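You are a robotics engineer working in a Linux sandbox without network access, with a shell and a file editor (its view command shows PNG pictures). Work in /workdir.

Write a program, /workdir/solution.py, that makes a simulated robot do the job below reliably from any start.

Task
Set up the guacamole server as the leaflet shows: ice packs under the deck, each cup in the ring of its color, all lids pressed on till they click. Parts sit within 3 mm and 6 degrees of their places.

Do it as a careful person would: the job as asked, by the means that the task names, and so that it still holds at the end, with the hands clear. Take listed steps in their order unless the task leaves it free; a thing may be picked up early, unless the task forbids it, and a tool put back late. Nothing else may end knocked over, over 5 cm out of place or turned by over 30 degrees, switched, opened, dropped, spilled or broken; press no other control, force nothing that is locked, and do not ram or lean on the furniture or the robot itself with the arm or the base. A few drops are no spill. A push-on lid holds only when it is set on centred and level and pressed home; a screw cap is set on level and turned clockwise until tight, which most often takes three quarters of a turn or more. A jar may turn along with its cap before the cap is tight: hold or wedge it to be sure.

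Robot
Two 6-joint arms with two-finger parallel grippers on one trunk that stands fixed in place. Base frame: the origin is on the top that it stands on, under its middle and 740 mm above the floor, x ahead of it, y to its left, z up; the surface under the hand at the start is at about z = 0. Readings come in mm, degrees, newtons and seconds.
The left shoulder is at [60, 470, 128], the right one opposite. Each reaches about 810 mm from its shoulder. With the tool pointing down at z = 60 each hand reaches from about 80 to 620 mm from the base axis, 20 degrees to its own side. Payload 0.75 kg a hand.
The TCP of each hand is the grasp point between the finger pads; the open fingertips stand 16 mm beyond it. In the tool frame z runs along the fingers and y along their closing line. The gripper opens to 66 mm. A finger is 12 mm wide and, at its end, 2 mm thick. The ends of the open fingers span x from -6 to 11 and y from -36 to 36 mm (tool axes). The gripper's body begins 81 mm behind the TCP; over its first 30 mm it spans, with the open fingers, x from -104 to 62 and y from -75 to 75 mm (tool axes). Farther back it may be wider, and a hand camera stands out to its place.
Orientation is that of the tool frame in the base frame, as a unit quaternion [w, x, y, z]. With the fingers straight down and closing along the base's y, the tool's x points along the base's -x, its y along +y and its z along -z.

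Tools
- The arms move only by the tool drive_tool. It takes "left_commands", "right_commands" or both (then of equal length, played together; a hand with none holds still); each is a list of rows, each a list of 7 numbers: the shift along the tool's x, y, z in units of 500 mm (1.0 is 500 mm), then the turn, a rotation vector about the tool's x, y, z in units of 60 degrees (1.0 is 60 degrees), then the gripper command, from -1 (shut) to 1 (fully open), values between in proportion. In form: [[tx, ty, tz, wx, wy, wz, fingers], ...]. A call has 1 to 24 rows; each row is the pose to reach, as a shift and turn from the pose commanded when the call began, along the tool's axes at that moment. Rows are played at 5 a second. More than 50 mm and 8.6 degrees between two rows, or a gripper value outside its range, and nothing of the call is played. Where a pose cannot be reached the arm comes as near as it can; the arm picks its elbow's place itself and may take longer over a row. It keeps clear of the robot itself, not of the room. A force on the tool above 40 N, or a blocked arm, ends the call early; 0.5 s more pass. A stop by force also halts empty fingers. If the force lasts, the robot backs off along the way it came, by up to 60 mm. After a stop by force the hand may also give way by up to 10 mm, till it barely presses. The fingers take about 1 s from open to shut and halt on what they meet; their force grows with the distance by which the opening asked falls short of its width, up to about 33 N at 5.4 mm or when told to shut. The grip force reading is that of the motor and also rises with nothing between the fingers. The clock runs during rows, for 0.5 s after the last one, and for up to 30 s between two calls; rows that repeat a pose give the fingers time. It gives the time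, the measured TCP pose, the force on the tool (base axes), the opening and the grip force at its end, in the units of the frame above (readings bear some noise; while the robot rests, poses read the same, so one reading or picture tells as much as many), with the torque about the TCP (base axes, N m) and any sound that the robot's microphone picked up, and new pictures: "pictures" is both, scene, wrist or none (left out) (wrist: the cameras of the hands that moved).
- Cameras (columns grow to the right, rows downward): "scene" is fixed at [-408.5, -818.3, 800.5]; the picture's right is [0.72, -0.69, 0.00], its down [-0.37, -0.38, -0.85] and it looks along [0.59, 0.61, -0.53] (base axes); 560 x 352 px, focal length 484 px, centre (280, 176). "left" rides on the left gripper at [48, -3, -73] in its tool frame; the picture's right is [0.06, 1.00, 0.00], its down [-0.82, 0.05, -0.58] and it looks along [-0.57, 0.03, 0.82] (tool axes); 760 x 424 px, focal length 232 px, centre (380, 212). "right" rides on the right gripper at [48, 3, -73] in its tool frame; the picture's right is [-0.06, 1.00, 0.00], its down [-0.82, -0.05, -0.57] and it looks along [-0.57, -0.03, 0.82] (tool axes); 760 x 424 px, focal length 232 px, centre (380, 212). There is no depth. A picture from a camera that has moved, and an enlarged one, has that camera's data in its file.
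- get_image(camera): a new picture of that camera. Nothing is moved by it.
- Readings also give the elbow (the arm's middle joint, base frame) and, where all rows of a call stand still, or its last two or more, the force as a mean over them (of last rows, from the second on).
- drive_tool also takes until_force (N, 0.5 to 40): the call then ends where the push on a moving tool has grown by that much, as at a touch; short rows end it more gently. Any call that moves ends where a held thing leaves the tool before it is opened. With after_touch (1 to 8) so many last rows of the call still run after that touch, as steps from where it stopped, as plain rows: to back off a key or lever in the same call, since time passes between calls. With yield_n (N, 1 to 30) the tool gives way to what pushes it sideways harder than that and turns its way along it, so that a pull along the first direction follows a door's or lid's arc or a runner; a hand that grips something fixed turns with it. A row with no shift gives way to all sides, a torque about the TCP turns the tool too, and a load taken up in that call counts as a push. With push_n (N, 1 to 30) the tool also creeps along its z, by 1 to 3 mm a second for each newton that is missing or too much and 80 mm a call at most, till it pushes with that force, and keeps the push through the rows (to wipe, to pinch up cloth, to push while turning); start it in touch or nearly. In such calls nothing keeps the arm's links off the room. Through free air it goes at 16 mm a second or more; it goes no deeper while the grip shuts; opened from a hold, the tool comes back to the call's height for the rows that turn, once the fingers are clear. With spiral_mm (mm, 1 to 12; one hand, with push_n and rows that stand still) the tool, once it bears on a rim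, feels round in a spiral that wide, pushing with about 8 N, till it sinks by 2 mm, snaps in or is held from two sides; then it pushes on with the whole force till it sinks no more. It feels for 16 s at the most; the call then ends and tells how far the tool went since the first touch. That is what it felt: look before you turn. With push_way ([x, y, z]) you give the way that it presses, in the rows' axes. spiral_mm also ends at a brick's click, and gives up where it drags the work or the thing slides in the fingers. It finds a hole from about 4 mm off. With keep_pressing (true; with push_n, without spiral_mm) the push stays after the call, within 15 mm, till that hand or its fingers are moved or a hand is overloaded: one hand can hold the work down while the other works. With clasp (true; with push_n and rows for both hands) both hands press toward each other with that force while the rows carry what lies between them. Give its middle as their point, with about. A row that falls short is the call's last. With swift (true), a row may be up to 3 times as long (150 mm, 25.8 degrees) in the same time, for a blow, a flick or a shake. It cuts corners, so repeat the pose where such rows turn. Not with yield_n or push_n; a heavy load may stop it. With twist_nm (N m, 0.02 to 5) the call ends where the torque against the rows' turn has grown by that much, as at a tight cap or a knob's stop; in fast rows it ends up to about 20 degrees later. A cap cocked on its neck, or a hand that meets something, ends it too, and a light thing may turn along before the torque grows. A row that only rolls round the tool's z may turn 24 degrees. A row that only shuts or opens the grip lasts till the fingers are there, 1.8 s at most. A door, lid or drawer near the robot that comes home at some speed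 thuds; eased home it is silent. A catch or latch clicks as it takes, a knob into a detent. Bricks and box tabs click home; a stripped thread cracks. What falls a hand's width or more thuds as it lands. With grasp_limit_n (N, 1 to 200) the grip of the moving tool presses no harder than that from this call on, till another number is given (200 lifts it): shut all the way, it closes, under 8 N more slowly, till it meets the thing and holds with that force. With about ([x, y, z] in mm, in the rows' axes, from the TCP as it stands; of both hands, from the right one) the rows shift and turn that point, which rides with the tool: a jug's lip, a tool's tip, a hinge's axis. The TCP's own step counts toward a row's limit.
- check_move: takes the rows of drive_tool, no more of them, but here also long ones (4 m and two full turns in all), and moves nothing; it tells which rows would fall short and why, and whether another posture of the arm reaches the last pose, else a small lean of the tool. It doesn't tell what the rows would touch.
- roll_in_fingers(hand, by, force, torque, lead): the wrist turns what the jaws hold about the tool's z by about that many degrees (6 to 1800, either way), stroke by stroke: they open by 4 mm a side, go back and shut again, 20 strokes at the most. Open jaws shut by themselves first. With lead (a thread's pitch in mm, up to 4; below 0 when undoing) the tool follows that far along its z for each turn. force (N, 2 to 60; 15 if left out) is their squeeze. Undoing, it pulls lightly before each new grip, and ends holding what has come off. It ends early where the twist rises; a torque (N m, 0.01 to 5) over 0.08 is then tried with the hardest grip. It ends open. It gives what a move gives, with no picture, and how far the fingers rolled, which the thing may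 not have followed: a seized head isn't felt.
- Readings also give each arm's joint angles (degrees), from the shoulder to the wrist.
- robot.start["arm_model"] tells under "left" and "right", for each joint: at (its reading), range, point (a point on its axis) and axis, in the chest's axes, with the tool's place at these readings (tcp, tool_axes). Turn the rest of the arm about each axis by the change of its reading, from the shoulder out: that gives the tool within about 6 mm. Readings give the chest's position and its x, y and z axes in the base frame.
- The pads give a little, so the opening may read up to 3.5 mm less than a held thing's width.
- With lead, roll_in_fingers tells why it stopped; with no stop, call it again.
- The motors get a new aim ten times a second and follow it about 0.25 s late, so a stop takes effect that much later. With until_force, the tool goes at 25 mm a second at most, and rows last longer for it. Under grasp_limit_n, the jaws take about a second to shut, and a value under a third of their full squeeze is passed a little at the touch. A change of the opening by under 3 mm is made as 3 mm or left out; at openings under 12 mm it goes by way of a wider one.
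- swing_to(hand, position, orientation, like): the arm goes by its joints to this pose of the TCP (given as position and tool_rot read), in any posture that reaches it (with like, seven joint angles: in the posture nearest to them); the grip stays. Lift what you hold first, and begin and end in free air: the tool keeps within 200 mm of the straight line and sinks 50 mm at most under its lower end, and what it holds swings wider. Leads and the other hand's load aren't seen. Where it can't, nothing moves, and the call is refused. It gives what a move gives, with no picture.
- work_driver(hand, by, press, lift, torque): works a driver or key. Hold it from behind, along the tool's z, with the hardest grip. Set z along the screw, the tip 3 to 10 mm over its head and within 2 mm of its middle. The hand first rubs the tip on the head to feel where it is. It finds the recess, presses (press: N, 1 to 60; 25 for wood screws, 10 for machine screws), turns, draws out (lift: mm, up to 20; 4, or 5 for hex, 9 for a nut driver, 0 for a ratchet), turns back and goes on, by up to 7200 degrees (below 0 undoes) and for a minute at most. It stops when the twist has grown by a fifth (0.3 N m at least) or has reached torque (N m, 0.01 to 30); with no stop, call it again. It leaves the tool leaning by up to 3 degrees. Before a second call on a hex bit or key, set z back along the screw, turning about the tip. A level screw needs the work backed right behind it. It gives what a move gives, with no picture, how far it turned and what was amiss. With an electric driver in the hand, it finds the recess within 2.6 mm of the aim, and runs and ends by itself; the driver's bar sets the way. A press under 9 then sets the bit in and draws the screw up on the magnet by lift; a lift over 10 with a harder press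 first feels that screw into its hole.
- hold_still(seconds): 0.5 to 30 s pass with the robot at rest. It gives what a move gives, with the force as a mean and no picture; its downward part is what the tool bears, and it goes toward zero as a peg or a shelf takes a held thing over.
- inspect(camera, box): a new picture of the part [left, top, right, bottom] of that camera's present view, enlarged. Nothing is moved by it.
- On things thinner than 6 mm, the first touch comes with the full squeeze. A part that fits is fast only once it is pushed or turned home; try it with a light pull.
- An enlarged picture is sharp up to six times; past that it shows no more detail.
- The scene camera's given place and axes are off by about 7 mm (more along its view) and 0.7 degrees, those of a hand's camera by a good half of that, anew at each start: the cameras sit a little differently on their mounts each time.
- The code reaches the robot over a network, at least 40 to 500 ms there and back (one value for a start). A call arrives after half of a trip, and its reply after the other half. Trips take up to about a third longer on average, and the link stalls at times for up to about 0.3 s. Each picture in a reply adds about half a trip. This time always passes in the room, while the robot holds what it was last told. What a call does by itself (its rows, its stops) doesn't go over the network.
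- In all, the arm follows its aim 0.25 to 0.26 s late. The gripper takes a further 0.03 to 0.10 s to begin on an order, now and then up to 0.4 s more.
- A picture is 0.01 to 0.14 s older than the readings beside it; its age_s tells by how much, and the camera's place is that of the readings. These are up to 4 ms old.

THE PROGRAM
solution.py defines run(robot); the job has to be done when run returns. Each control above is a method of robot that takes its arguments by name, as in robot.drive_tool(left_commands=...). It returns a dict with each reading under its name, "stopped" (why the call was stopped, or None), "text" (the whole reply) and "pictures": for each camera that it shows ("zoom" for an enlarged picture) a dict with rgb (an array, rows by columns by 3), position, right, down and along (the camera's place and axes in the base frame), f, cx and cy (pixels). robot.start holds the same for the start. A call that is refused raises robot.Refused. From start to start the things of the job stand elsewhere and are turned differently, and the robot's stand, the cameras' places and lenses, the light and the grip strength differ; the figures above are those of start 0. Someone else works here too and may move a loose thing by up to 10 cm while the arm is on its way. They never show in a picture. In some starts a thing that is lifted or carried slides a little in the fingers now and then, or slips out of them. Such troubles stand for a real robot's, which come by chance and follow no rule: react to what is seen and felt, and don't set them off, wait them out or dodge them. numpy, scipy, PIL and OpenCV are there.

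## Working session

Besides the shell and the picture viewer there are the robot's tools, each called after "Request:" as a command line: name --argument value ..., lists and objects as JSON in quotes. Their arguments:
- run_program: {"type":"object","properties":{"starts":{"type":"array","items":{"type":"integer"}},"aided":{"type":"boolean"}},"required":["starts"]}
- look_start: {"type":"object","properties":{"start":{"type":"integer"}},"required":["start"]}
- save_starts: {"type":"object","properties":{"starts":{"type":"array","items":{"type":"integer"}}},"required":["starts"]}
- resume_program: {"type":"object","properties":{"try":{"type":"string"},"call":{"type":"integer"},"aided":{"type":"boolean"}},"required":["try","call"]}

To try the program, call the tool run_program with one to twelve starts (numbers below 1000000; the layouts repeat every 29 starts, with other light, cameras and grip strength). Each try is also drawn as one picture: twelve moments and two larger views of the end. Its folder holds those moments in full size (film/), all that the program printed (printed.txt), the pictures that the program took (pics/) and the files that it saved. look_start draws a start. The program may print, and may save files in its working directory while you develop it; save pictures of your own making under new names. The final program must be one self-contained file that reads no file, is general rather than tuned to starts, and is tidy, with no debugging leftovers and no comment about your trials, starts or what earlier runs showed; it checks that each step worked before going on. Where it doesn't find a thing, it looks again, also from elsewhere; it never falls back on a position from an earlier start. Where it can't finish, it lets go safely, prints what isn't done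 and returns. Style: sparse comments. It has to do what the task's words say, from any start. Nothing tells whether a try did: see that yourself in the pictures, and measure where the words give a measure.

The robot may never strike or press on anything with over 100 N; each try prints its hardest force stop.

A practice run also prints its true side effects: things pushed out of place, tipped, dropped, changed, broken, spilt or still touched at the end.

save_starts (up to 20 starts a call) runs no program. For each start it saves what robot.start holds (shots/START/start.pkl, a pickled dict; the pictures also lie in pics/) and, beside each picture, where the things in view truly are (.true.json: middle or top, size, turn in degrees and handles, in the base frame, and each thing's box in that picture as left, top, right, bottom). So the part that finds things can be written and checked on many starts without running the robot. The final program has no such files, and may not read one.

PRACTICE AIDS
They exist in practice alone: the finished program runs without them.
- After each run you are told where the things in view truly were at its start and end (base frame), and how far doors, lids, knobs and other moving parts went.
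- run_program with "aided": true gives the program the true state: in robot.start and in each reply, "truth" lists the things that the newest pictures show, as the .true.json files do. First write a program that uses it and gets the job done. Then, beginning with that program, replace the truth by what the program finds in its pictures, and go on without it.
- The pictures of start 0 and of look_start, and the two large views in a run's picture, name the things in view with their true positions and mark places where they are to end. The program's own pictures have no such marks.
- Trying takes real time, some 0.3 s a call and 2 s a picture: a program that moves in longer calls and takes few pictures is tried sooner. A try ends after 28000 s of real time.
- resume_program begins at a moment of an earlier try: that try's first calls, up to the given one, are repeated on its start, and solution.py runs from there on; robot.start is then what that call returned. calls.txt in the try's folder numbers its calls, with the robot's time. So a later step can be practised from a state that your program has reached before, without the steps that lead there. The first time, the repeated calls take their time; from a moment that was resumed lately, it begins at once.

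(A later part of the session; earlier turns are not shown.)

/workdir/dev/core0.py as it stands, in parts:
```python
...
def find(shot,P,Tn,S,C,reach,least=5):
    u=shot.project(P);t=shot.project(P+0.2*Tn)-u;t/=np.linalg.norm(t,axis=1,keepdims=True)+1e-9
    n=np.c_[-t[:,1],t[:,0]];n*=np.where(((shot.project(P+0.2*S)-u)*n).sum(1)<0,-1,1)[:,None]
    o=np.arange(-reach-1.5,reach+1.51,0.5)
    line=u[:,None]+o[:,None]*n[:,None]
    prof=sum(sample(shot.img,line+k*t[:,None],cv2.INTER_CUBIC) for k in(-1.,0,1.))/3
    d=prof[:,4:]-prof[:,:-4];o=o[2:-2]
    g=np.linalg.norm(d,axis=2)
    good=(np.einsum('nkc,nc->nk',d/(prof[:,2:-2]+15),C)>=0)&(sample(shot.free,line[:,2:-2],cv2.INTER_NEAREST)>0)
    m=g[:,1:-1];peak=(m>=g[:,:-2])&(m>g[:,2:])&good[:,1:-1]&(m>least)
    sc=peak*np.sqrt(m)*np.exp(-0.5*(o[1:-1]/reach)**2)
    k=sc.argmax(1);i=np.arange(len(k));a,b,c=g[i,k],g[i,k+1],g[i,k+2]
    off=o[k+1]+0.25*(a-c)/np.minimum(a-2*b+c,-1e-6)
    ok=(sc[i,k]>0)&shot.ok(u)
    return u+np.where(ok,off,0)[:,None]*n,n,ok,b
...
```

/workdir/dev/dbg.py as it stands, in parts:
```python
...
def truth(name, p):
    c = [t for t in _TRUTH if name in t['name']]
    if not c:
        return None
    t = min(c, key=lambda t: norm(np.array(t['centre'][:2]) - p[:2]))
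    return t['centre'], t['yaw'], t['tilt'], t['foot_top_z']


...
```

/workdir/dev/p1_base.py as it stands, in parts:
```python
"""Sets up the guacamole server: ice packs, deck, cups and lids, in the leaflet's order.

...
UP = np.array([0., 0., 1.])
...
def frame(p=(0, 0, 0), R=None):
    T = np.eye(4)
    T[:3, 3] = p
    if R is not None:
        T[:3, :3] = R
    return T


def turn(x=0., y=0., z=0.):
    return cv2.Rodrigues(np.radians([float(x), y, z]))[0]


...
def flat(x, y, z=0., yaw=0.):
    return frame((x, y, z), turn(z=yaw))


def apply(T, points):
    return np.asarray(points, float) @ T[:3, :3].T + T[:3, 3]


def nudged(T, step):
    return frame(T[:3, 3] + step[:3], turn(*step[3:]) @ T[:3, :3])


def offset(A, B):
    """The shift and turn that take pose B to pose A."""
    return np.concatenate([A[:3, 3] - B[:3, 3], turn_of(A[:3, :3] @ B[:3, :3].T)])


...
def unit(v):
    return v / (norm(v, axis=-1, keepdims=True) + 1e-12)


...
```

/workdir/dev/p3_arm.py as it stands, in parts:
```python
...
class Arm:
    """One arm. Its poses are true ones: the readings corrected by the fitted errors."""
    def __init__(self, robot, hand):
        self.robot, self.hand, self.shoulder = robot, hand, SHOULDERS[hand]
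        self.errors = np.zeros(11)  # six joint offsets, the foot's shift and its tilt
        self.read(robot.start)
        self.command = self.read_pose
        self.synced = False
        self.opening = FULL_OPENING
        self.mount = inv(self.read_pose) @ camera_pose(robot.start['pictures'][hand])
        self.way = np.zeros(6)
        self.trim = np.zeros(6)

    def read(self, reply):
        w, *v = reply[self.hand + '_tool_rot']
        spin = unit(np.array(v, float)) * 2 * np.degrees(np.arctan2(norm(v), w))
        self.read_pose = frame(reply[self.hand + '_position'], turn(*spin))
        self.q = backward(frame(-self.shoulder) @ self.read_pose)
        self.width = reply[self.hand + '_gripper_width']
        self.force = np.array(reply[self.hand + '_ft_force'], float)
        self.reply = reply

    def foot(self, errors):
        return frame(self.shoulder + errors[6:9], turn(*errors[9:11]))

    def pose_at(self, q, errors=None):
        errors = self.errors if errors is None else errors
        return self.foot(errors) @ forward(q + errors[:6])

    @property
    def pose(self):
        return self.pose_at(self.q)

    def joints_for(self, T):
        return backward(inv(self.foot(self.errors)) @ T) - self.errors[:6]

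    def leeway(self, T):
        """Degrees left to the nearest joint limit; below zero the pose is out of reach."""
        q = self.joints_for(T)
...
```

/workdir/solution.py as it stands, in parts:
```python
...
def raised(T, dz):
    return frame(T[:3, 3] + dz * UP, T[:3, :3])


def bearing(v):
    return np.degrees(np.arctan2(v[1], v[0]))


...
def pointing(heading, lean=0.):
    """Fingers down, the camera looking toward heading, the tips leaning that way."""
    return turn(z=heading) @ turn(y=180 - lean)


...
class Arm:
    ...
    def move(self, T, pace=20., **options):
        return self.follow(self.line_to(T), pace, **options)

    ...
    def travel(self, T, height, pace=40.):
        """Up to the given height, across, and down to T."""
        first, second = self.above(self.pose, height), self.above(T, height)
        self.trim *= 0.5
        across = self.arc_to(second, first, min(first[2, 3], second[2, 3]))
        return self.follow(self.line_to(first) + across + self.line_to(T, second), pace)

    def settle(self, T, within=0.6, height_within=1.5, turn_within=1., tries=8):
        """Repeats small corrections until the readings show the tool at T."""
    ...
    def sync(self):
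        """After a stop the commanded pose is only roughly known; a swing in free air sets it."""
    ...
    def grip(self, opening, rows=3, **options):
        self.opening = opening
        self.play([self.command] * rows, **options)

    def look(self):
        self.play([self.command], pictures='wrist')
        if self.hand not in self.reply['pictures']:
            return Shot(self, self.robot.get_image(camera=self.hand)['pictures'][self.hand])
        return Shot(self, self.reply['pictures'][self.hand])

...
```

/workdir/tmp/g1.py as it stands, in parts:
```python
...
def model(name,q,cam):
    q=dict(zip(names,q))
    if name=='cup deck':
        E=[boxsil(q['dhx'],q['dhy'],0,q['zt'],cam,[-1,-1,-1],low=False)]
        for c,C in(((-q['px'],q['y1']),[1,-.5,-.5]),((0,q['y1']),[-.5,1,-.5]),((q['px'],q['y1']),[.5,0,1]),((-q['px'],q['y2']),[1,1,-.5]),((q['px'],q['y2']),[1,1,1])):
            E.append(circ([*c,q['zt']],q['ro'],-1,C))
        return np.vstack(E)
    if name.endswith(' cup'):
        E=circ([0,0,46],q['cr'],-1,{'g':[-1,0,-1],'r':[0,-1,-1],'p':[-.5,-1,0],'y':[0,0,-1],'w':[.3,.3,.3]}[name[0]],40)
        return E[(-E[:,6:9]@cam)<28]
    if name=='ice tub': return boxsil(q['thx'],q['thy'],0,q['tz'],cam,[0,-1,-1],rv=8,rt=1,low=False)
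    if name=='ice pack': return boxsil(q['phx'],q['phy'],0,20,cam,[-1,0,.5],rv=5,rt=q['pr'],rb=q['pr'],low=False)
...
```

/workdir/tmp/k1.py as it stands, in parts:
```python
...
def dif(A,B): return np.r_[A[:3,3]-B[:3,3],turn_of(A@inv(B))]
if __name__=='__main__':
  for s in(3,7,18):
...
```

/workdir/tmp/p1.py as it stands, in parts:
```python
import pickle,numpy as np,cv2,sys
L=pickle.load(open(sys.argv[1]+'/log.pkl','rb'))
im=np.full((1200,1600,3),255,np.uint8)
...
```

View /workdir/tmp/a.png

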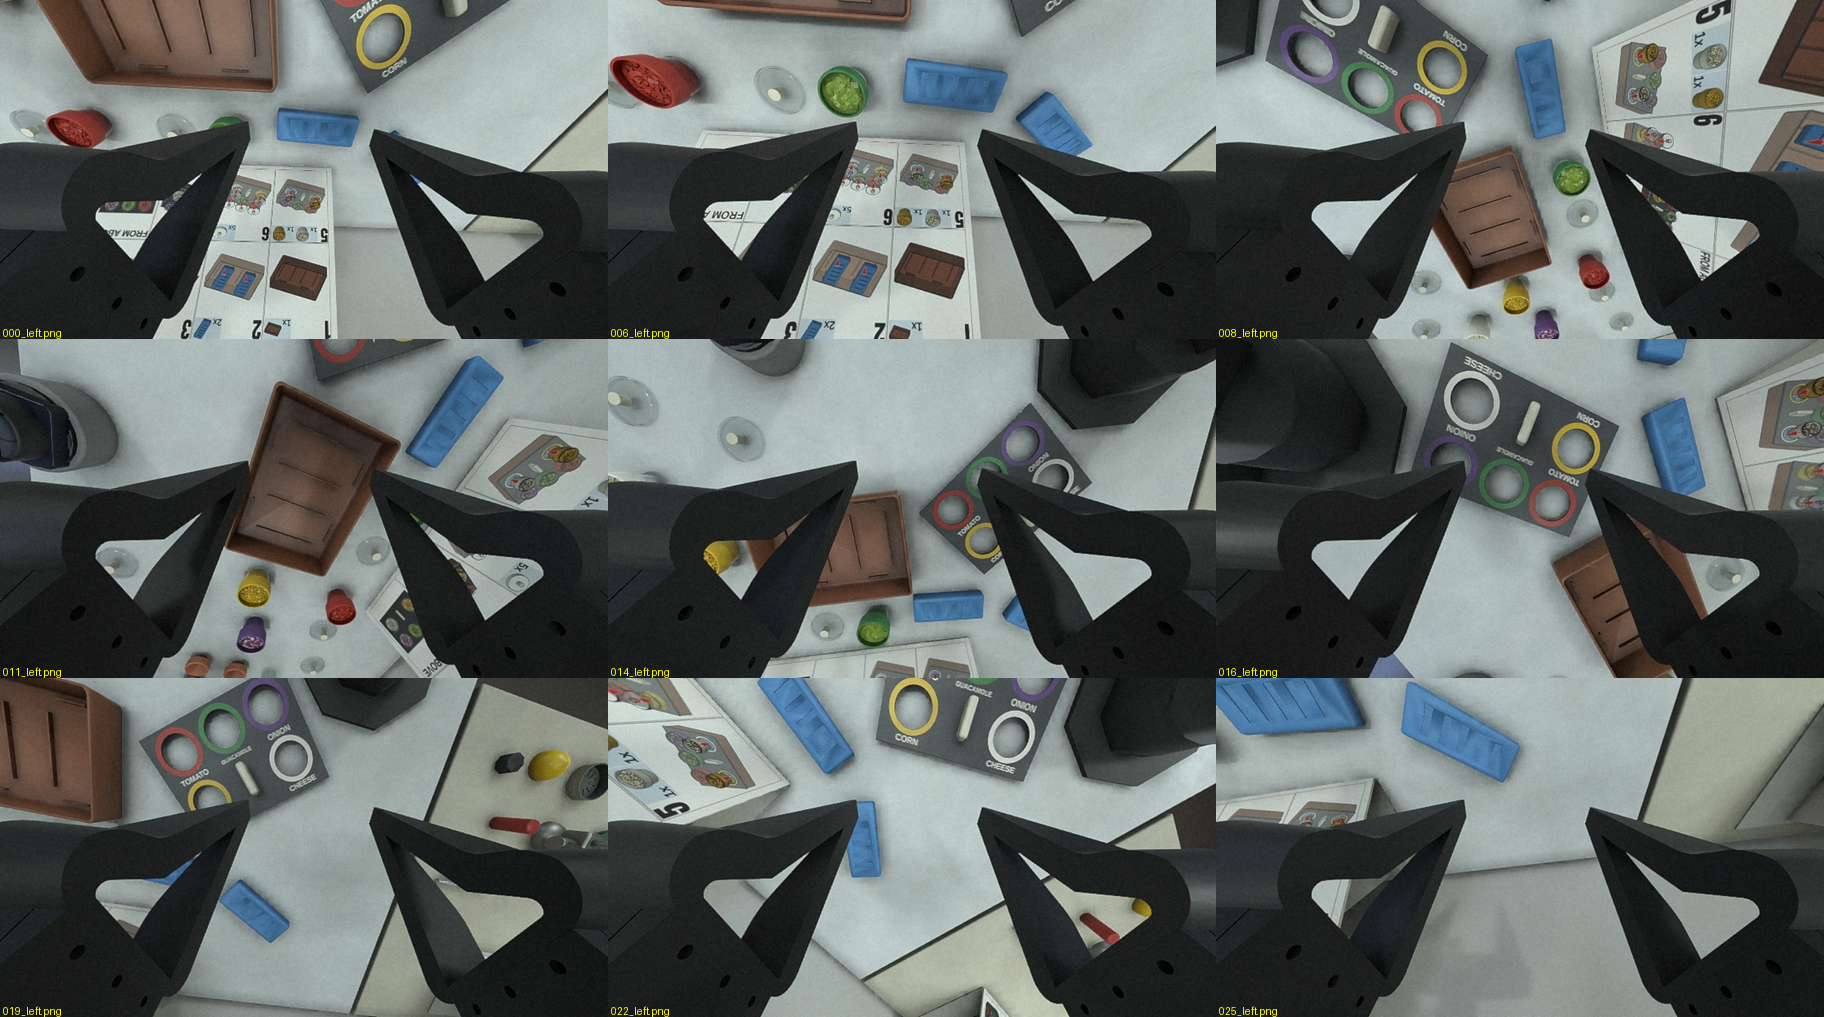

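View /workdir/tmp/b.png

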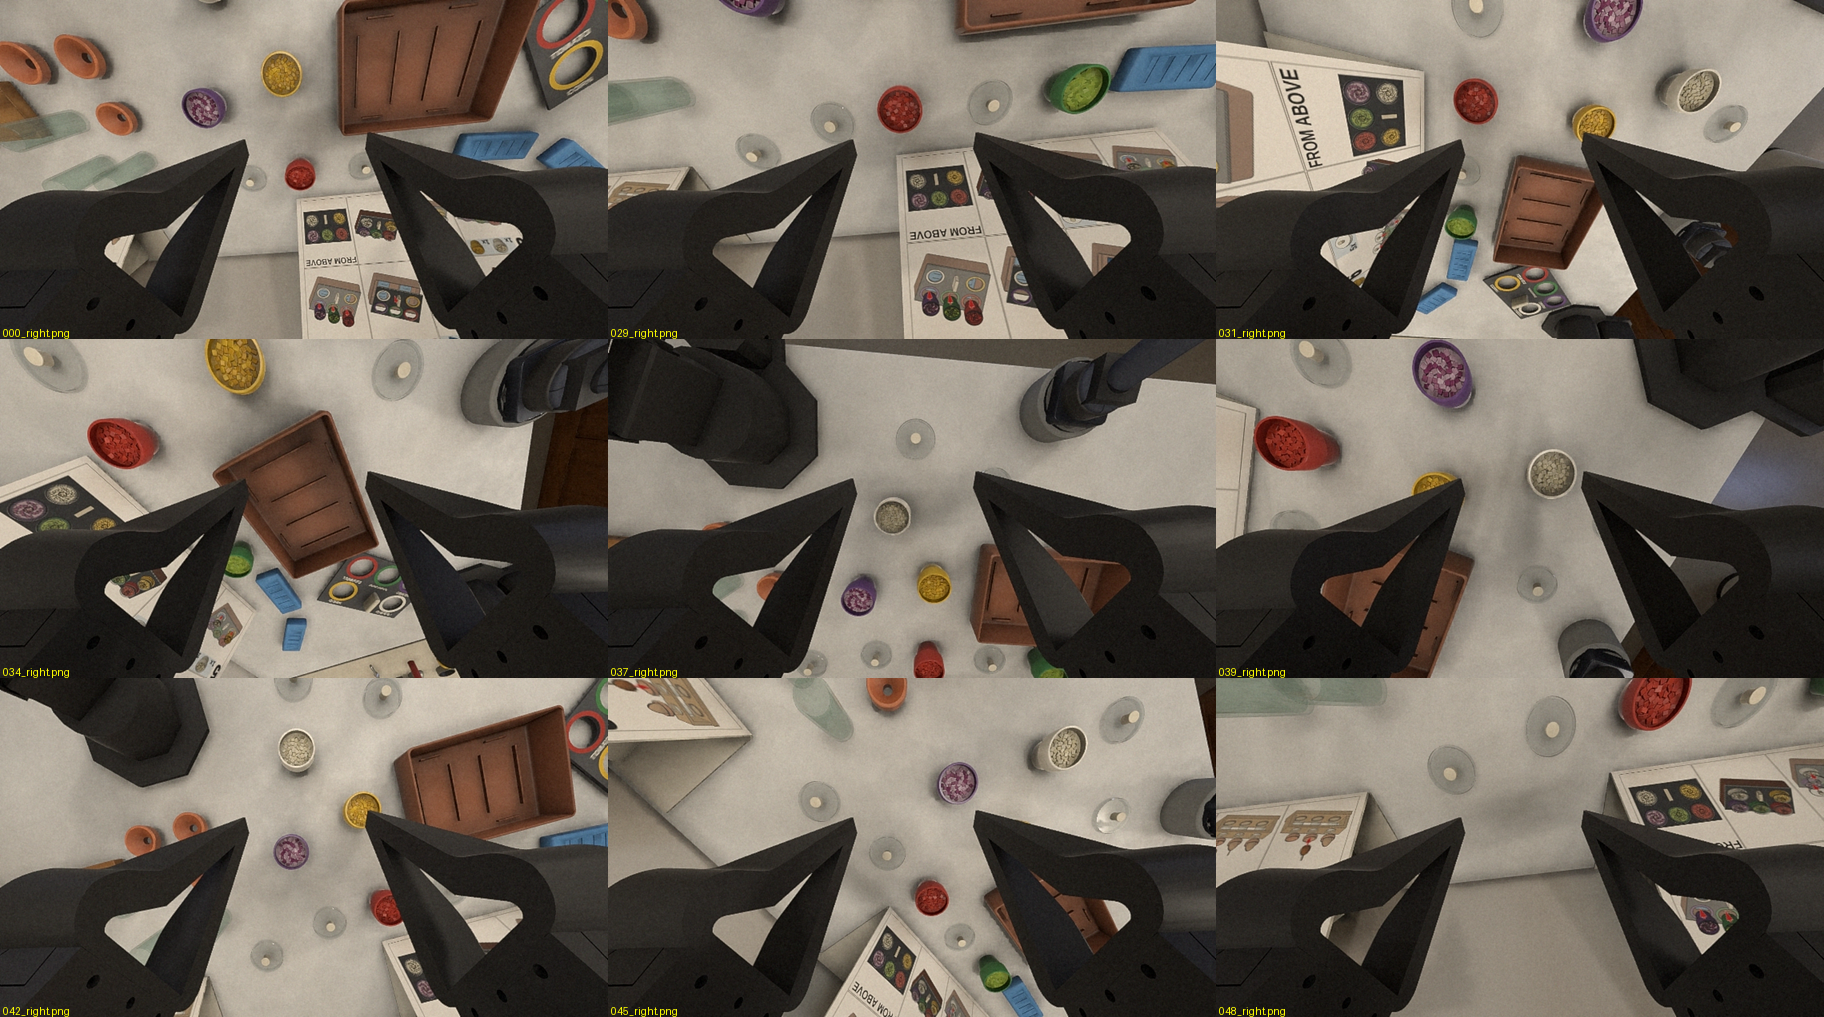

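```bash
cd /workdir && cat > dev/p2_vision.py <<'E'
# ---------------------------------------------------------------- pictures

FINGER_HULLS = [np.array([(8.5, 0, 16), (8.5, 2.5, 16), (-2, 0, 16), (-28, 7, -57), (19, 24, -33), (19, 6, -38)]),
                np.array([(25, 7, -44), (25, 25, -42), (25.5, 29, -47), (22, 30, -56), (15, 34, -69), (-28, 7, -57),
                          (-20, 7, -72)])]


def camera_pose(picture):
    U, _, V = np.linalg.svd(np.column_stack([picture['right'], picture['down'], picture['along']]))
    return frame(picture['position'], U @ V)


def sample(image, pixels, how=cv2.INTER_LINEAR):
    return cv2.remap(image, np.clip(pixels, -9, 9999).astype(np.float32), None, how)


def blur(image, sigma):
    return cv2.GaussianBlur(image.astype(np.float32), (0, 0), sigma)


class Shot:
    """A picture of a hand camera, with the posture it was taken in."""

    def __init__(self, arm, picture):
        self.arm, self.q, self.width = arm, arm.q, arm.width
        self.f, self.centre = picture['f'], np.array([picture['cx'], picture['cy']]) - 0.5
        self.image = blur(np.asarray(picture['rgb']), 0.7)
        self.update()

    def update(self):
        self.pose = self.arm.camera_at(self.q)
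        fingers = np.zeros(self.image.shape[:2], np.uint8)
        for side, hull in itertools.product((-1, 1), FINGER_HULLS):
            corners = self.project((hull + [0, self.width / 2, 0]) * [1, side, 1], self.arm.mount)
            cv2.fillConvexPoly(fingers, cv2.convexHull(np.clip(corners, -9000, 9000).astype(np.int32)), 1)
        self.free = cv2.erode(1 - fingers, np.ones((7, 7)), borderValue=0)

    def project(self, points, pose=None):
        pose = self.pose if pose is None else pose
        seen = (points - pose[:3, 3]) @ pose[:3, :3]
        return seen[..., :2] / np.maximum(seen[..., 2:], 1) * self.f + self.centre

    def shows(self, points):
        return sample(self.free, self.project(points)[None], cv2.INTER_NEAREST)[0] > 0

    def across(self, edges):
        """Pixels of the edge points, and unit steps across the edges toward their inside."""
        points, along, inward = edges[:, 0], edges[:, 1], edges[:, 2]
        pixels = self.project(points)
        normals = unit(self.project(points + 0.2 * along) - pixels)[:, ::-1] * [-1, 1]
        sides = ((self.project(points + 0.2 * inward) - pixels) * normals).sum(1)
        return pixels, normals * np.where(sides < 0, -1, 1)[:, None]

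    def misses(self, edges, reach):
        """For each edge point: pixels to the edge in the picture (nan if none), and pixels per mm of shift."""
        pixels, normals = self.across(edges)
        steps = np.arange(-reach - 1.5, reach + 1.51, 0.5)
        lines = pixels[:, None] + steps[:, None] * normals[:, None]
        aside = (normals[:, ::-1] * [-1, 1])[:, None]
        shades = sum(sample(self.image, lines + k * aside, cv2.INTER_CUBIC) for k in (-1, 0, 1)) / 3
        change = shades[:, 4:] - shades[:, :-4]
        strength = norm(change, axis=2)
        fitting = np.einsum('nkc,nc->nk', change / (shades[:, 2:-2] + 15), edges[:, 3]) >= 0
        fitting &= sample(self.free, lines[:, 2:-2], cv2.INTER_NEAREST) > 0
        inner = strength[:, 1:-1]
        peaks = (inner >= strength[:, :-2]) & (inner > strength[:, 2:]) & fitting[:, 1:-1]
        score = peaks * (inner > norm(edges[:, 3], axis=1)[:, None]) * np.sqrt(inner)
        score = score * np.exp(-0.5 * (steps[3:-3] / reach) ** 2)
        best = score.argmax(1)
        a, b, c = (strength[np.arange(len(best)), best + k] for k in range(3))
        miss = steps[best + 3] + 0.25 * (a - c) / np.minimum(a - 2 * b + c, -1e-6)
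        rates = ((self.project(edges[:, :1] + 0.01 * np.eye(3)) - pixels[:, None]) * normals[:, None]).sum(2) * 100
        return np.where(score.max(1) > 0, miss, np.nan), rates


# ---------------------------------------------------------------- the parts and their outlines

SIZES = {'tub': (230, 166, 50), 'deck': (230, 166, 12), 'pack': (52, 130, 20), 'cup': (57, 57, 46), 'lid': (64, 64, 7)}
RINGS = {'purple': (72, 46), 'red': (-72, 46), 'green': (0, 46), 'white': (72, -33), 'yellow': (-72, -33)}
ON_DARK = {'purple': (1, 0, 2), 'red': (2, -1, -1), 'green': (-1, 2, -1), 'white': (1, 1, 1), 'yellow': (2, 2, -1)}
ON_LIGHT = {'purple': (-1, -2, 0), 'red': (0, -1, -1), 'green': (-1, 0, -1), 'white': (1, 1, 1), 'yellow': (0, 0, -1)}
DARKER = (-1, -1, -1)
FINGER_EDGES = [((8.73, 2.78, 15.37), (16.97, 20.11, -24.99), (-1, 0, 0), 16),
                ((4.81, -0.06, 16.12), (-0.04, -0.12, 15.99), (0, 1, 0), 3),
                ((-2.34, 0.29, 12.46), (-24.68, 6.54, -48.61), (0, 1, 0), 16),
                ((24.87, 17.44, -42.7), (25.0, 23.42, -42.24), (-1, 0, -1), 5),
                ((16.45, 7.68, -55.16), (7.14, 7.52, -55.23), (0, 0, -1), 6),
                ((9.29, 7.4, -41.41), (7.11, 6.26, -30.06), (1, 1, 0), 6)]


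def edge_points(points, along, inward, contrast, least=8):
    """Edge points: place, direction, way to the inside, and the least change of colour that way."""
    return np.stack(np.broadcast_arrays(points, along, inward, least * unit(np.array(contrast, float))), axis=1)


def line(a, b, inward, count, *contrast):
    return edge_points(np.linspace(a, b, count), unit(np.subtract(b, a)), inward, *contrast)


def circle(centre, radius, count, *contrast):
    angles = np.linspace(0, 2 * np.pi, count, endpoint=False)
    out = np.column_stack([np.cos(angles), np.sin(angles), 0 * angles])
    return edge_points(centre + radius * out, np.cross(UP, out), -out, *contrast)


def far_side(edges, eye):
    return ((eye - edges[:, 0]) * edges[:, 2]).sum(1) > 0


def box_outline(half, top, rounding, eye, contrast):
    sides = []
    for k, sign in itertools.product((0, 1), (-1, 1)):
        out, along = sign * np.eye(3)[k], (half[1 - k] - 10) * np.eye(3)[1 - k]
        if eye @ out < half[k]:
            axis = (half[k] - rounding) * out + (top - rounding) * UP
            normal = unit((eye - axis) @ UP * out - (eye - axis) @ out * UP)
            middle = axis + rounding * normal
            sides.append(line(middle - along, middle + along, -normal, 24, contrast))
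    return np.vstack(sides)


def placed(T, edges):
    edges = edges.copy()
    edges[:, :3] = edges[:, :3] @ T[:3, :3].T
    edges[:, 0] += T[:3, 3]
    return edges


class Thing:
    """A part; the origin of its pose is the middle of its foot."""

    def __init__(self, kind, pose, colour=None):
        self.kind, self.pose, self.colour = kind, pose, colour

    def outline(self, eye):
        if self.kind == 'tub':
            return box_outline((115.1, 83.1), 49.8, 1, eye, (0, -1, -1))
        if self.kind == 'pack':
            return box_outline((26, 65), 20, 2.5, eye, (-2, 0, 1))
        if self.kind == 'deck':
            rings = [circle((*RINGS[colour], 12), 33, 32, ON_DARK[colour]) for colour in RINGS]
            return np.vstack(rings + [box_outline((114.8, 82.8), 12, 0, eye, DARKER)])
        if self.kind == 'cup':
            rim = circle((0, 0, 46), 27.9, 48, ON_LIGHT[self.colour])
            return rim[far_side(rim, eye)]
        rim = circle((0, 0, 7), 32, 48, DARKER)
        knob = circle((0, 0, 21), 7, 16, (2, 1, 0))
        return np.vstack([rim[far_side(rim, eye)], knob[far_side(knob, eye)]])

    def edges_in(self, shot):
        edges = placed(self.pose, self.outline(apply(inv(self.pose), shot.pose[:3, 3])))
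        return edges[shot.shows(edges[:, 0])]


# ---------------------------------------------------------------- fitting

def equations(shot, edges, reach, about):
    """Weighted linear equations for the shift and turn that bring the edges onto the picture's."""
    if not len(edges):
        return np.zeros((0, 6)), np.zeros(0)
    miss, rates = shot.misses(edges, reach)
    found = ~np.isnan(miss)
    rows = np.hstack([rates, np.radians(np.cross(edges[:, 0] - about, rates))])[found]
    weights = 1 / np.sqrt(1 + (miss[found] * 4 / reach) ** 2) / 0.7
    return rows * weights[:, None], miss[found] * weights


def fit_mount(shot):
    """Finds where the camera sits on the hand from the outline of the open fingers."""
    arm, half = shot.arm, np.array([0, shot.width / 2, 0])
    edges = np.vstack([line((a + half) * side, (b + half) * side, inward * side, count, DARKER, 50)
                       for a, b, inward, count in FINGER_EDGES for side in np.array([[1, 1, 1], [1, -1, 1]])])
    shot.pose, shot.free = arm.mount, np.ones_like(shot.free)
    shifts = np.array(list(itertools.product(np.arange(-10.5, 11, 1.5), repeat=3)))
    pixels, normals = shot.project(edges[:, 0] + shifts[:, None]), shot.across(edges)[1]
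    dark = blur(np.clip((85 - shot.image.max(2)) / 30, 0, 1), 3)
    score = (sample(dark, pixels + 4 * normals) - sample(dark, pixels - 4 * normals)).sum(1)
    step = np.append(shifts[score.argmax()], [0, 0, 0])
    prior = np.diag(np.array([4, 4, 4, .3, .3, .3]) ** -2)
    for reach in (9, 6, 4, 3, 2, 2):
        A, b = equations(shot, placed(nudged(frame(), step), edges), reach, step[:3])
        step += np.linalg.solve(A.T @ A + prior, A.T @ b - prior @ step)
    arm.mount = inv(nudged(frame(), step)) @ arm.mount
    shot.update()


ERROR_SPREAD = np.array([1, 1, 1, 3, 3, 3, 7, 7, 2, .4, .4, .3, .3])
SHOT_SPREAD = np.array([.2, .2, .2, .06, .06, .06])


def adjust(arms, shots, things, measure):
    """One least-squares step for the arms' errors and the places of things that stand on the table."""
    size = len(ERROR_SPREAD)
    prior = np.concatenate([np.tile(ERROR_SPREAD, len(arms)), np.full(3 * len(things), 30.)]) ** -2
    H = np.diag(prior)
    g = -prior * np.concatenate([arm.errors for arm in arms] + [np.zeros(3 * len(things))])
    for shot in shots:
        arm, eye = shot.arm, shot.pose[:3, 3]
        blocks = [measure(shot, thing) for thing in things]
        A, b = np.vstack([rows for rows, _ in blocks]), np.concatenate([miss for _, miss in blocks])
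        J, first = np.zeros((len(b), len(g))), size * arms.index(arm)
        J[:, first:first + size] = -A @ np.array([offset(arm.camera_at(shot.q, arm.errors + e), shot.pose)
                                                  for e in 0.01 * np.eye(size)]).T * 100
        row = 0
        for k, (thing, (rows, _)) in enumerate(zip(things, blocks)):
            spin = rows[:, 5] + np.radians(np.cross(eye - thing.pose[:3, 3], rows[:, :3])[:, 2])
            first = size * len(arms) + 3 * k
            J[row:row + len(rows), first:first + 3] = np.column_stack([rows[:, :2], spin])
            row += len(rows)
        slack = J.T @ A @ inv(A.T @ A + np.diag(SHOT_SPREAD ** -2)) @ A.T
        H += (J.T - slack) @ J
        g += (J.T - slack) @ b
    step = np.linalg.solve(H, g)
    for arm, change in zip(arms, step[:size * len(arms)].reshape(-1, size)):
        arm.errors = arm.errors + change
    for thing, (x, y, yaw) in zip(things, step[size * len(arms):].reshape(-1, 3)):
        thing.pose = nudged(thing.pose, np.array([x, y, 0, 0, 0, yaw]))
    for shot in shots:
        shot.pose = shot.arm.camera_at(shot.q)


E
python - <<'E'
import re
s=open('/workdir/dev/p3_arm.py').read()
s=s.replace("self.errors = np.zeros(11)  # six joint offsets, the foot's shift and its tilt","self.errors = np.zeros(13)  # six joint offsets, the foot's shift and tilt, the camera's tilt")
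s=s.replace("""    @property
    def pose(self):""","""    def camera_at(self, q, errors=None):
        errors = self.errors if errors is None else errors
        return self.pose_at(q, errors) @ frame(R=turn(*errors[11:])) @ self.mount

    @property
    def pose(self):""")
open('/workdir/dev/p3_arm.py','w').write(s)
E
cat > dev/off.py <<'E'
# offline helpers: exec(open('dev/off.py').read())
import os;os.environ['OPENBLAS_NUM_THREADS']='1'
import pickle,glob,json,sys,time
for _f in ['p1_base','p2_vision','p2b_spot','p3_arm','p4_task']:
    if os.path.exists(f'/workdir/dev/{_f}.py'): exec(compile(open(f'/workdir/dev/{_f}.py').read(),_f,'exec'))
np.set_printoptions(precision=2,suppress=True,linewidth=220,legacy='1.25')
def log(*a): print(*a)
def note(*a,**k): pass
def load(run):
    L=pickle.load(open(run+'/log.pkl','rb'));fs=sorted(glob.glob(run+'/pics/*.png'),key=lambda f:(int(f.split('/')[-1].split('_')[0]),f));k=0
    for r in L:
        for n in sorted(r['pictures']):
            if 'rgb' not in r['pictures'][n]:
                r['pictures'][n]['file']=fs[k];r['pictures'][n]['rgb']=cv2.imread(fs[k])[...,::-1].copy();k+=1
    return L
class FakeRobot:
    def __init__(s,L): s.start=L[0]
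def true_things(tr):
    out=[]
    for t in tr:
        n=t['name'];kind={'ice tub':'tub','ice pack':'pack','cup deck':'deck','cup lid':'lid'}.get(n,'cup' if n.endswith(' cup') else None)
        if kind: out.append(Thing(kind,flat(*t['centre'][:2],t['foot_top_z'][0],t['yaw']),n.split()[0] if kind=='cup' else None))
    return out
def all_truth(L):
    out=[]
    for r in L:
        for t in r.get('truth') or []:
            if not any(o['name']==t['name'] and norm(np.subtract(o['centre'],t['centre']))<20 for o in out): out.append(t)
    return out
def shots_of(L,mount=True):
    arms={h:Arm(FakeRobot(L),h) for h in('left','right')};shots=[]
    for i,r in enumerate(L):
        for h,a in arms.items():
            if h+'_position' in r: a.read(r)
            p=r['pictures'].get(h)
            if 'zoom' in r['pictures'] and r.get('call',(0,{}))[1].get('camera')==h: p=r['pictures']['zoom']
            if p is not None:
                s=Shot(a,p);s.i=i;s.rgb=p['rgb'];shots.append(s)
                if i==0 and mount: fit_mount(s)
    return list(arms.values()),shots
def drawn(shot,things,sc=1,reach=2,box=None):
    im=cv2.resize(shot.rgb[...,::-1],None,fx=sc,fy=sc,interpolation=cv2.INTER_CUBIC).copy()
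    for t in things:
        e=t if isinstance(t,np.ndarray) else t.edges_in(shot)
        if not len(e): continue
        m,_=shot.misses(e,reach)
        for p,o in zip(shot.project(e[:,0]),m): cv2.circle(im,tuple(((p+.5)*sc).astype(int)),1,(0,255,0) if abs(o)<.7 else (0,255,255) if abs(o)<9 else (0,0,255),-1)
    return im if box is None else im[int(box[1]*sc):int(box[3]*sc),int(box[0]*sc):int(box[2]*sc)]
def montage(ims,cols,f='tmp/a.png'):
    h=max(i.shape[0] for i in ims);w=max(i.shape[1] for i in ims);W=np.zeros((h*((len(ims)+cols-1)//cols),w*cols,3),np.uint8)
    for k,i in enumerate(ims): W[k//cols*h:k//cols*h+i.shape[0],k%cols*w:k%cols*w+i.shape[1]]=i if i.ndim==3 else i[...,None]
    cv2.imwrite(f,W)
E
cat > tmp/t1.py <<'E'
exec(open('dev/off.py').read())
for st in map(int,sys.argv[1:]):
    L=load(f'runs/010_start{st}');arms,shots=shots_of(L);things=true_things(all_truth(L));T0=[t.pose.copy() for t in things]
    use=[t for t in things if t.kind!='lid']
    t0=time.time()
    for reach in (24,24,24,16,16,16,10,10,6,6,4,3,3,2,2,2):
        adjust(arms,shots,use,lambda s,t:equations(s,t.edges_in(s),reach,s.pose[:3,3]))
        if reach>6:
            for t,T in zip(things,T0): t.pose=T
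    print(st,time.time()-t0)
    for a in arms: print(a.errors)
    print(np.array([offset(t.pose,T)[[0,1,5]] for t,T in zip(things,T0) if t in use]).T)
    fr=[]
    for s in shots:
        e=np.vstack([t.edges_in(s) for t in use]);fr.append(np.mean(abs(s.misses(e,2)[0])<.7) if len(e) else -1)
    print(np.array(fr))
    pickle.dump(([(a.errors,a.mount) for a in arms],[(t.kind,t.pose,t.colour) for t in things]),open(f'tmp/cal{st}.pkl','wb'))
montage([drawn(s,things) for s in shots[2::3]],2)
E
python tmp/t1.py 6 9 12 1
```

```text
6 1.6988773345947266
[ 0.2  -0.32 -0.34  0.5   0.33 -0.93  0.51 -5.66  0.53  0.21  0.31 -0.01 -0.28]
[-0.04 -0.    1.06 -1.14 -2.04 -1.06 -0.45  5.69  4.09 -0.05 -0.86  0.49 -2.96]
[[ 3.72  2.12  3.29  2.12  3.32 -0.46  3.99  0.6  -1.98]
 [-3.46 -1.96 -2.19 -4.49 -3.66 -0.08 -1.94 -6.73 -4.02]
 [ 0.3   0.06  0.29  0.13  0.09 -0.09 -0.11 -0.06 -0.05]]
[ 0.83  0.13  0.81  0.9   0.91  0.93  0.91  0.94  0.99  0.93  0.13  0.59  0.26  0.05  0.27  0.03  0.07 -1.  ]
9 1.732323408126831
[ 0.68  0.51 -0.08 -0.15  3.31 -2.92  0.14  1.84  1.26 -0.03 -0.35  0.04 -0.12]
[-0.64 -0.2   0.38  4.02 -0.91  2.93 -0.06 -1.82  3.48 -0.2  -0.42 -0.1  -0.08]
[[ -5.88 -10.58  -6.56 -10.4   -2.27   0.01  -2.99  -2.67  -2.11]
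 [  3.72   5.91   0.83   3.66   4.49   4.11   3.01   5.15   3.71]
 [  1.31   0.46   0.71   1.26  -0.19   0.13  -0.09  -0.12  -0.11]]
[0.81 0.76 1.   0.74 0.76 0.94 1.   0.97 1.   1.   0.45 0.67 0.79 0.63 0.73 0.54 0.35 0.29]
12 1.6842668056488037
[-0.25 -0.51  0.71  2.25 -3.87  0.56 -3.8  -6.53  4.96 -0.78  0.59  0.33  0.11]
[-1.03 -0.09  0.39 -2.05 -2.64 -2.25  3.69  6.5   4.41 -1.33 -0.99  0.06 -0.53]
[[ 5.09  3.2   4.81  5.28  5.06  7.19  4.53  6.58  1.56]
 [-1.94 -5.27 -2.41 -2.64 -0.08 -2.74 -5.34 -2.87 -3.71]
 [-0.07 -0.38  0.39  0.41 -0.32  0.04 -0.11  0.09  0.06]]
[ 0.81 -1.    0.15  0.32  0.22  0.28  0.31  0.67  0.6   0.94  0.23  0.25  0.21  0.2   0.36  0.21  0.1  -1.  ]
1 1.898531436920166
[-1.05 -0.61 -0.18  3.03 -2.75 -1.62 -6.87  0.81  0.99  0.17  0.69  0.19 -0.13]
[-1.25 -0.56 -0.2   3.87  1.71  1.23  6.88 -0.81  1.55  0.06  0.55 -0.02  0.05]
[[ 2.77  3.86  3.48  3.17  2.57  2.92  2.35  0.82  1.62]
 [ 2.05  2.03  2.14  2.81  2.48  3.02  2.87  3.42  2.92]
 [-0.11  0.16  0.3   0.07  0.41  0.45 -0.01 -0.28 -0.08]]
[1.   0.87 0.89 0.93 0.9  0.96 1.   0.98 0.98 0.94 0.89 0.75 0.92 0.68 0.89 0.74 0.79 0.94]
```

```bash
cd /workdir && sed -i 's/def adjust(arms, shots, things, measure):/def adjust(arms, shots, things, measure, loose=30.):/; s/np.full(3 \* len(things), 30.)/np.full(3 * len(things), loose)/' dev/p2_vision.py && cat > tmp/t1.py <<'E'
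exec(open('dev/off.py').read())
from scipy.spatial.transform import Rotation
g=np.arange(-7,7.1,.5);G=np.stack(np.meshgrid(g,g,np.arange(-6,6.1,2)),-1).reshape(-1,3);GR=Rotation.from_rotvec(G,degrees=True).as_matrix()
def true_cal(L,n=None):
    arms,shots=shots_of(L);shots=shots[:n];things=true_things(all_truth(L[:shots[-1].i+1]));T0=[t.pose.copy() for t in things]
    use=[t for t in things if t.kind!='lid']
    for s in shots:
        e=np.vstack([t.edges_in(s) for t in use]);s.coarse=None
        if len(e)<60: continue
        nn=s.across(e)[1];B=np.log(blur(s.image,2.5)+15);c=apply(inv(s.pose),e[:,0])@GR;u=c[...,:2]/c[...,2:]*s.f+s.centre
        sc=(np.clip(((sample(B,u+2.5*nn)-sample(B,u-2.5*nn))*unit(e[:,3])).sum(2),-.1,.4)*sample(cv2.erode(s.free,np.ones((9,9))),u,0)).sum(1)
        s.coarse=s.pose@frame(R=GR[sc.argmax()])
    def m0(s,t):
        e=t.edges_in(s)[::8]
        if s.coarse is None or not len(e): return np.zeros((0,6)),np.zeros(0)
        px,nn=s.across(e);r=((s.project(e[:,0],s.coarse)-px)*nn).sum(1);rates=s.misses(e,2)[1];w=1/np.sqrt(1+(r/K)**2)/5
        return np.hstack([rates,np.radians(np.cross(e[:,0]-s.pose[:3,3],rates))])*w[:,None],r*w
    for K in (30,10,5,5): adjust(arms,shots,use,m0,.01)
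    for reach in (10,10,8,6,6,4,4,3,3,2,2,2): adjust(arms,shots,use,lambda s,t:equations(s,t.edges_in(s),reach,s.pose[:3,3]),.01 if reach>4 else .2)
    return arms,shots,things,T0,use
if __name__=='__main__':
  for st in map(int,sys.argv[1:]):
    L=load(f'runs/010_start{st}');arms,shots,things,T0,use=true_cal(L)
    print(st)
    for a in arms: print(a.errors)
    print(np.abs([offset(t.pose,T)[[0,1,5]] for t,T in zip(things,T0) if t in use]).max(0))
    fr=[]
    for s in shots:
        e=np.vstack([t.edges_in(s) for t in use]);fr.append(np.mean(abs(s.misses(e,2)[0])<.7) if len(e) else -1)
    print(np.array(fr))
    pickle.dump(([(a.errors,a.mount) for a in arms],[(t.kind,t.pose,t.colour) for t in things]),open(f'tmp/cal{st}.pkl','wb'))
E
python tmp/t1.py 1 6 9 12 15 17 23 26 27 28
```

```text
1
[ -0.91  -0.62  -0.18   3.03  -2.75  -1.62 -10.62  -2.57   1.01   0.16   0.69   0.19  -0.13]
[-1.12 -0.56 -0.21  3.87  1.71  1.23  5.41 -4.13  1.65  0.05  0.56 -0.02  0.05]
[0.98 0.7  0.44]
[1.   0.83 0.89 0.94 0.92 0.96 1.   0.98 0.98 0.93 0.9  0.76 0.91 0.67 0.84 0.74 0.79 0.94]
6
[-0.11 -0.3  -0.39  0.51  0.37 -0.92 -0.63 -0.88  0.49  0.23  0.32  0.01 -0.26]
[ -0.46  -0.    -0.12   1.3   -3.44  -0.31 -12.59  -0.15   1.5   -0.33  -0.13  -0.04  -0.16]
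[0.98 0.94 0.25]
[ 0.92  0.69  0.8   0.92  0.89  0.92  0.91  0.94  0.99  0.8   1.    0.77  0.92  0.72  0.74  0.88  0.71 -1.  ]
9
[-0.11  0.5  -0.05 -0.16  3.3  -2.9  10.94  1.42  1.35 -0.03 -0.34  0.03 -0.14]
[-1.24 -0.29  0.57  3.94 -1.05  3.11 -0.82 -3.27  3.1  -0.01 -0.13 -0.14 -0.04]
[0.47 0.44 0.49]
[0.86 0.74 1.   0.69 0.77 0.96 1.   0.97 1.   1.   0.62 0.71 0.72 0.66 0.79 0.5  0.61 0.57]
12
[ -0.51  -0.37   0.07   1.71  -3.7    0.28 -12.67  -1.58   0.45   0.09   0.2    0.03   0.01]
[ 1.1  -0.03  0.2  -3.54 -1.93  0.24 -6.11  4.32  1.48 -0.26 -0.25 -0.07  0.02]
[1.57 0.73 0.42]
[ 0.95 -1.    0.8   0.68  0.8   0.85  0.81  0.98  0.98  0.81  0.75  0.63  0.69  0.93  0.92  0.52  0.85 -1.  ]
15
[ 0.07 -0.29  0.31  0.42  1.49 -2.22  6.12 -1.68  1.08  0.12  0.01  0.06  0.02]
[-0.52 -0.37 -0.27  1.57  1.31  3.41  3.53 -1.25 -0.45 -0.05  0.28 -0.16 -0.11]
[1.05 0.65 0.54]
[0.98 0.9  1.   0.96 0.99 1.   1.   1.   1.   1.   0.84 0.86 0.92 0.87 0.96 1.   0.85 0.73]
17
[ 0.32  0.02  0.14 -0.89  1.48  1.4   5.93 -0.14  1.28  0.06 -0.12  0.04  0.05]
[ 0.28 -0.    0.17 -0.63 -0.01  1.51  1.3   0.58  1.23 -0.15 -0.17 -0.2   0.06]
[1.61 0.56 0.36]
[ 0.99  0.63  1.    0.91  0.87  1.    1.    0.99  1.   -1.    0.81  0.86  0.91  0.83  0.75  0.79  0.85  0.79]
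23
[-0.2  -0.26 -0.3   0.62 -1.03  1.92 -5.13  0.14 -0.1   0.01  0.26  0.08 -0.01]
[ 1.46 -0.61  0.08 -4.28  0.61  2.41  2.85  2.86  1.16 -0.62  0.17  0.07  0.11]
[0.93 0.76 0.51]
[0.94 0.94 0.91 0.65 0.91 0.97 0.92 0.95 0.96 0.96 0.79 0.77 0.84 0.75 0.47 0.83 0.83 0.61]
26
[ 0.83 -0.01  0.15 -2.62 -0.16  2.6   0.25  2.18  1.45 -0.15 -0.09  0.12 -0.26]
[-0.27 -0.7   0.23  0.64 -1.33  0.36 -3.57 -0.47  3.52 -0.34  0.48  0.01 -0.22]
[0.42 0.91 0.45]
[0.85 0.59 0.78 0.81 0.77 0.98 0.84 0.92 0.96 1.   0.82 0.83 0.89 0.64 0.7  0.7  0.69 0.71]
27
[-0.18  0.36 -0.17  0.51  0.89  0.84  2.31 -0.51  0.96  0.05 -0.34  0.21 -0.09]
[-0.88 -0.4   0.18  2.82  0.69 -4.2   3.24 -2.16  2.73  0.14  0.43 -0.1   0.05]
[0.83 1.28 0.44]
[ 0.83  0.81  1.    0.96  0.71  0.99  1.    1.    0.89 -1.    0.76  0.8   0.86  0.77  0.67  0.74  0.59  0.53]
28
[ 1.41  0.13  0.14 -3.88  0.94 -2.32  4.08  1.65  0.72 -0.12 -0.3   0.08 -0.05]
[ 0.64 -0.4  -0.33 -2.23  2.66  1.1   7.61  2.45  1.9  -0.56  0.4   0.02 -0.11]
[1.07 0.45 0.33]
[ 0.96  0.9   0.97  0.92  0.92  1.    0.9   0.99  1.    1.    0.87  0.73  0.84  0.73  0.67  0.77  0.59 -1.  ]
```

```bash
cd /workdir && cat > dev/xh.py <<'E'
def setup(robot):
    arms=[Arm(robot,h) for h in('left','right')]
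    for a,(e,m) in zip(arms,CAL[0]): a.errors,a.mount=np.array(e),np.array(m)
    for a in arms: a.sync()
    return arms,[Thing(k,np.array(p),c) for k,p,c in CAL[1]]
def zoom(a,p,half=70,tag=''):
    C=a.camera_at(a.q);c=apply(inv(C),p);f=a.robot.start['pictures'][a.hand]['f'];u=c[:2]/c[2]*f+[380,212];w=np.array([half,half*424/760])
    u=np.clip(u,w,[760,424]-w);a.robot.inspect(camera=a.hand,box=[int(v) for v in (*(u-w),*(u+w))]);log('zoom',tag)
def st(a,tag): log(tag,a.pose[:3,3],'w',a.width,'g',a.reply[a.hand+'_grasp_force'],'F',a.force,a.reply['stopped'])
def get(things,kind,colour=None,near=None):
    c=[t for t in things if t.kind==kind and t.colour==colour]
    return c[0] if near is None else min(c,key=lambda t:norm(t.pose[:2,3]-near))
E
cat > dev/x2.py <<'E'
def run(robot):
    (L,R),things=setup(robot)
    cup=get(things,'cup','purple');p=cup.pose[:3,3];lid=get(things,'lid',near=(488,-252));l=lid.pose[:3,3]
    R.travel(frame((220,-330,45),pointing(20,25)),150);R.look();zoom(R,p+23*UP,90,'cup side')
    R.travel(frame(p+[30,0,120],pointing(0,0)),150);R.look();zoom(R,p+40*UP,110,'cup top')
    R.travel(frame(l+[48,0,70],pointing(0,0)),150);R.look();zoom(R,l+7*UP,150,'lid top')
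    R.travel(frame(l+[-60,-110,40],pointing(60,25)),150);R.look();zoom(R,l+7*UP,64,'lid side')
    G=frame(l+24*UP,pointing(0));R.travel(raised(G,40),130);R.move(G);R.settle(G);R.look();R.grip(0,8);st(R,'lid grip');R.look()
    R.move(raised(G,80));R.look();zoom(R,apply(R.pose,(0,0,17)),190,'lid in hand')
    H=frame((330,-130,135),pointing(0));R.travel(H,140)
    L.travel(frame((300,70,90),pointing(-80,25)),150);L.look();zoom(L,apply(R.pose,(0,0,17)),64,'lid profile')
    R.move(raised(H,50));zoom(L,apply(R.pose,(0,0,17)),64,'lid under')
    R.travel(raised(G,30),130);R.move(G);R.settle(G);R.grip(66,5);R.move(raised(G,80))
    G=frame(p+40*UP,pointing(0));R.travel(raised(G,40),130);R.settle(raised(G,40));R.move(G);R.settle(G);R.look();R.grip(0,8,grasp_limit_n=8);st(R,'cup grip 8');R.look()
    R.grip(0,5,grasp_limit_n=15);st(R,'cup grip 15')
    R.travel(H,140);R.look();L.look();zoom(L,apply(R.pose,(0,0,17)),80,'cup profile')
    R.grip(0,5,grasp_limit_n=200);st(R,'cup grip full')
    R.travel(raised(G,30),130);R.move(G);R.settle(G);R.grip(66,5);R.move(raised(G,80));R.look()
    tub=get(things,'tub');t=tub.pose[:3,3]
    L.travel(frame(t+[0,110,110],pointing(-90,0)),150);L.look();zoom(L,t+[0,50,0],200,'tub')
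    deck=get(things,'deck');G=frame(apply(deck.pose,(0,-22,32)),pointing(bearing(deck.pose[:3,1])+180))
    L.travel(raised(G,50),150);L.look();zoom(L,G[:3,3],150,'handle');L.move(G);L.settle(G);L.look();L.grip(0,8);st(L,'deck grip');L.look()
    L.move(raised(G,110));L.look();st(L,'deck up')
    R.travel(frame((280,20,95),pointing(90,25)),150);R.look();zoom(R,apply(L.pose,(0,0,25)),130,'deck side');zoom(R,apply(L.pose,(0,0,25)),64,'deck side')
    L.move(raised(G,170));zoom(R,apply(L.pose,(0,0,25)),130,'deck under')
    L.move(raised(G,1));L.grip(66,5);L.move(raised(G,100));L.look()
E
cat > tmp/mk.py <<'E'
import sys,pickle,numpy as np
c=pickle.load(open(f'tmp/cal{sys.argv[2]}.pkl','rb'))
CAL=([(e.tolist(),m.tolist()) for e,m in c[0]],[(k,p.tolist(),cc) for k,p,cc in c[1]])
open('solution.py','w').write(''.join(open(f'dev/{f}.py').read() for f in['p1_base','p2_vision','p3_arm','xh',sys.argv[1]])+f'\nCAL={CAL!r}\n'+open('dev/dbg.py').read())
E
python tmp/mk.py x2 1
```

```text
(no output)
```

Request:
run_program --starts '[1]' --aided true

```text
start 1: the program ran to its end; ended at 112 s after 82 calls; force stops 0; side effects: none; picture: runs/011_start1/film.png
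truly, at the start (base frame, mm): ice tub middle [310.0, 39.0, 25.0], turned -89.0 degrees; ice pack middle [508.0, 390.0, 10.0], turned 146.0 degrees; ice pack middle [454.0, 216.0, 10.0], turned -3.0 degrees; cup deck middle [257.0, 319.0, 18.0], turned 130.0 degrees; green cup middle [465.0, 78.0, 23.0], turned -112.0 degrees; red cup middle [469.0, -149.0, 23.0], turned -3.0 degrees; purple cup middle [335.0, -283.0, 23.0], turned -99.0 degrees; yellow cup middle [299.0, -158.0, 23.0], turned 25.0 degrees; white cup middle [185.0, -234.0, 23.0], turned -13.0 degrees; cup lid middle [127.0, -73.0, 11.0], turned -78.0 degrees; cup lid middle [523.0, -385.0, 11.0], turned 38.0 degrees; cup lid middle [64.0, -209.0, 11.0], turned 49.0 degrees; cup lid middle [479.0, -20.0, 11.0], turned -80.0 degrees; cup lid middle [488.0, -252.0, 11.0], turned -48.0 degrees; guacamole server leaflet middle [641.0, 47.0, 133.0], turned -89.0 degrees; pit collar middle [342.0, -443.0, 12.0], turned -90.0 degrees
truly, at the end (base frame, mm): ice tub middle [310.0, 39.0, 25.0], turned -89.0 degrees; ice pack middle [508.0, 390.0, 10.0], turned 146.0 degrees; ice pack middle [454.0, 216.0, 10.0], turned -3.0 degrees; cup deck middle [258.0, 318.0, 18.0], turned 130.0 degrees; green cup middle [465.0, 78.0, 23.0], turned -112.0 degrees; red cup middle [469.0, -149.0, 23.0], turned -3.0 degrees; purple cup middle [336.0, -283.0, 23.0], turned -99.0 degrees; white cup middle [185.0, -234.0, 23.0], turned -13.0 degrees; cup lid middle [127.0, -73.0, 11.0], turned -78.0 degrees; cup lid middle [523.0, -385.0, 11.0], turned 38.0 degrees; cup lid middle [64.0, -209.0, 11.0], turned 49.0 degrees; cup lid middle [479.0, -20.0, 11.0], turned -80.0 degrees; cup lid middle [488.0, -252.0, 11.0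], turned -48.0 degrees; guacamole server leaflet middle [641.0, 47.0, 133.0], turned -89.0 degrees
```

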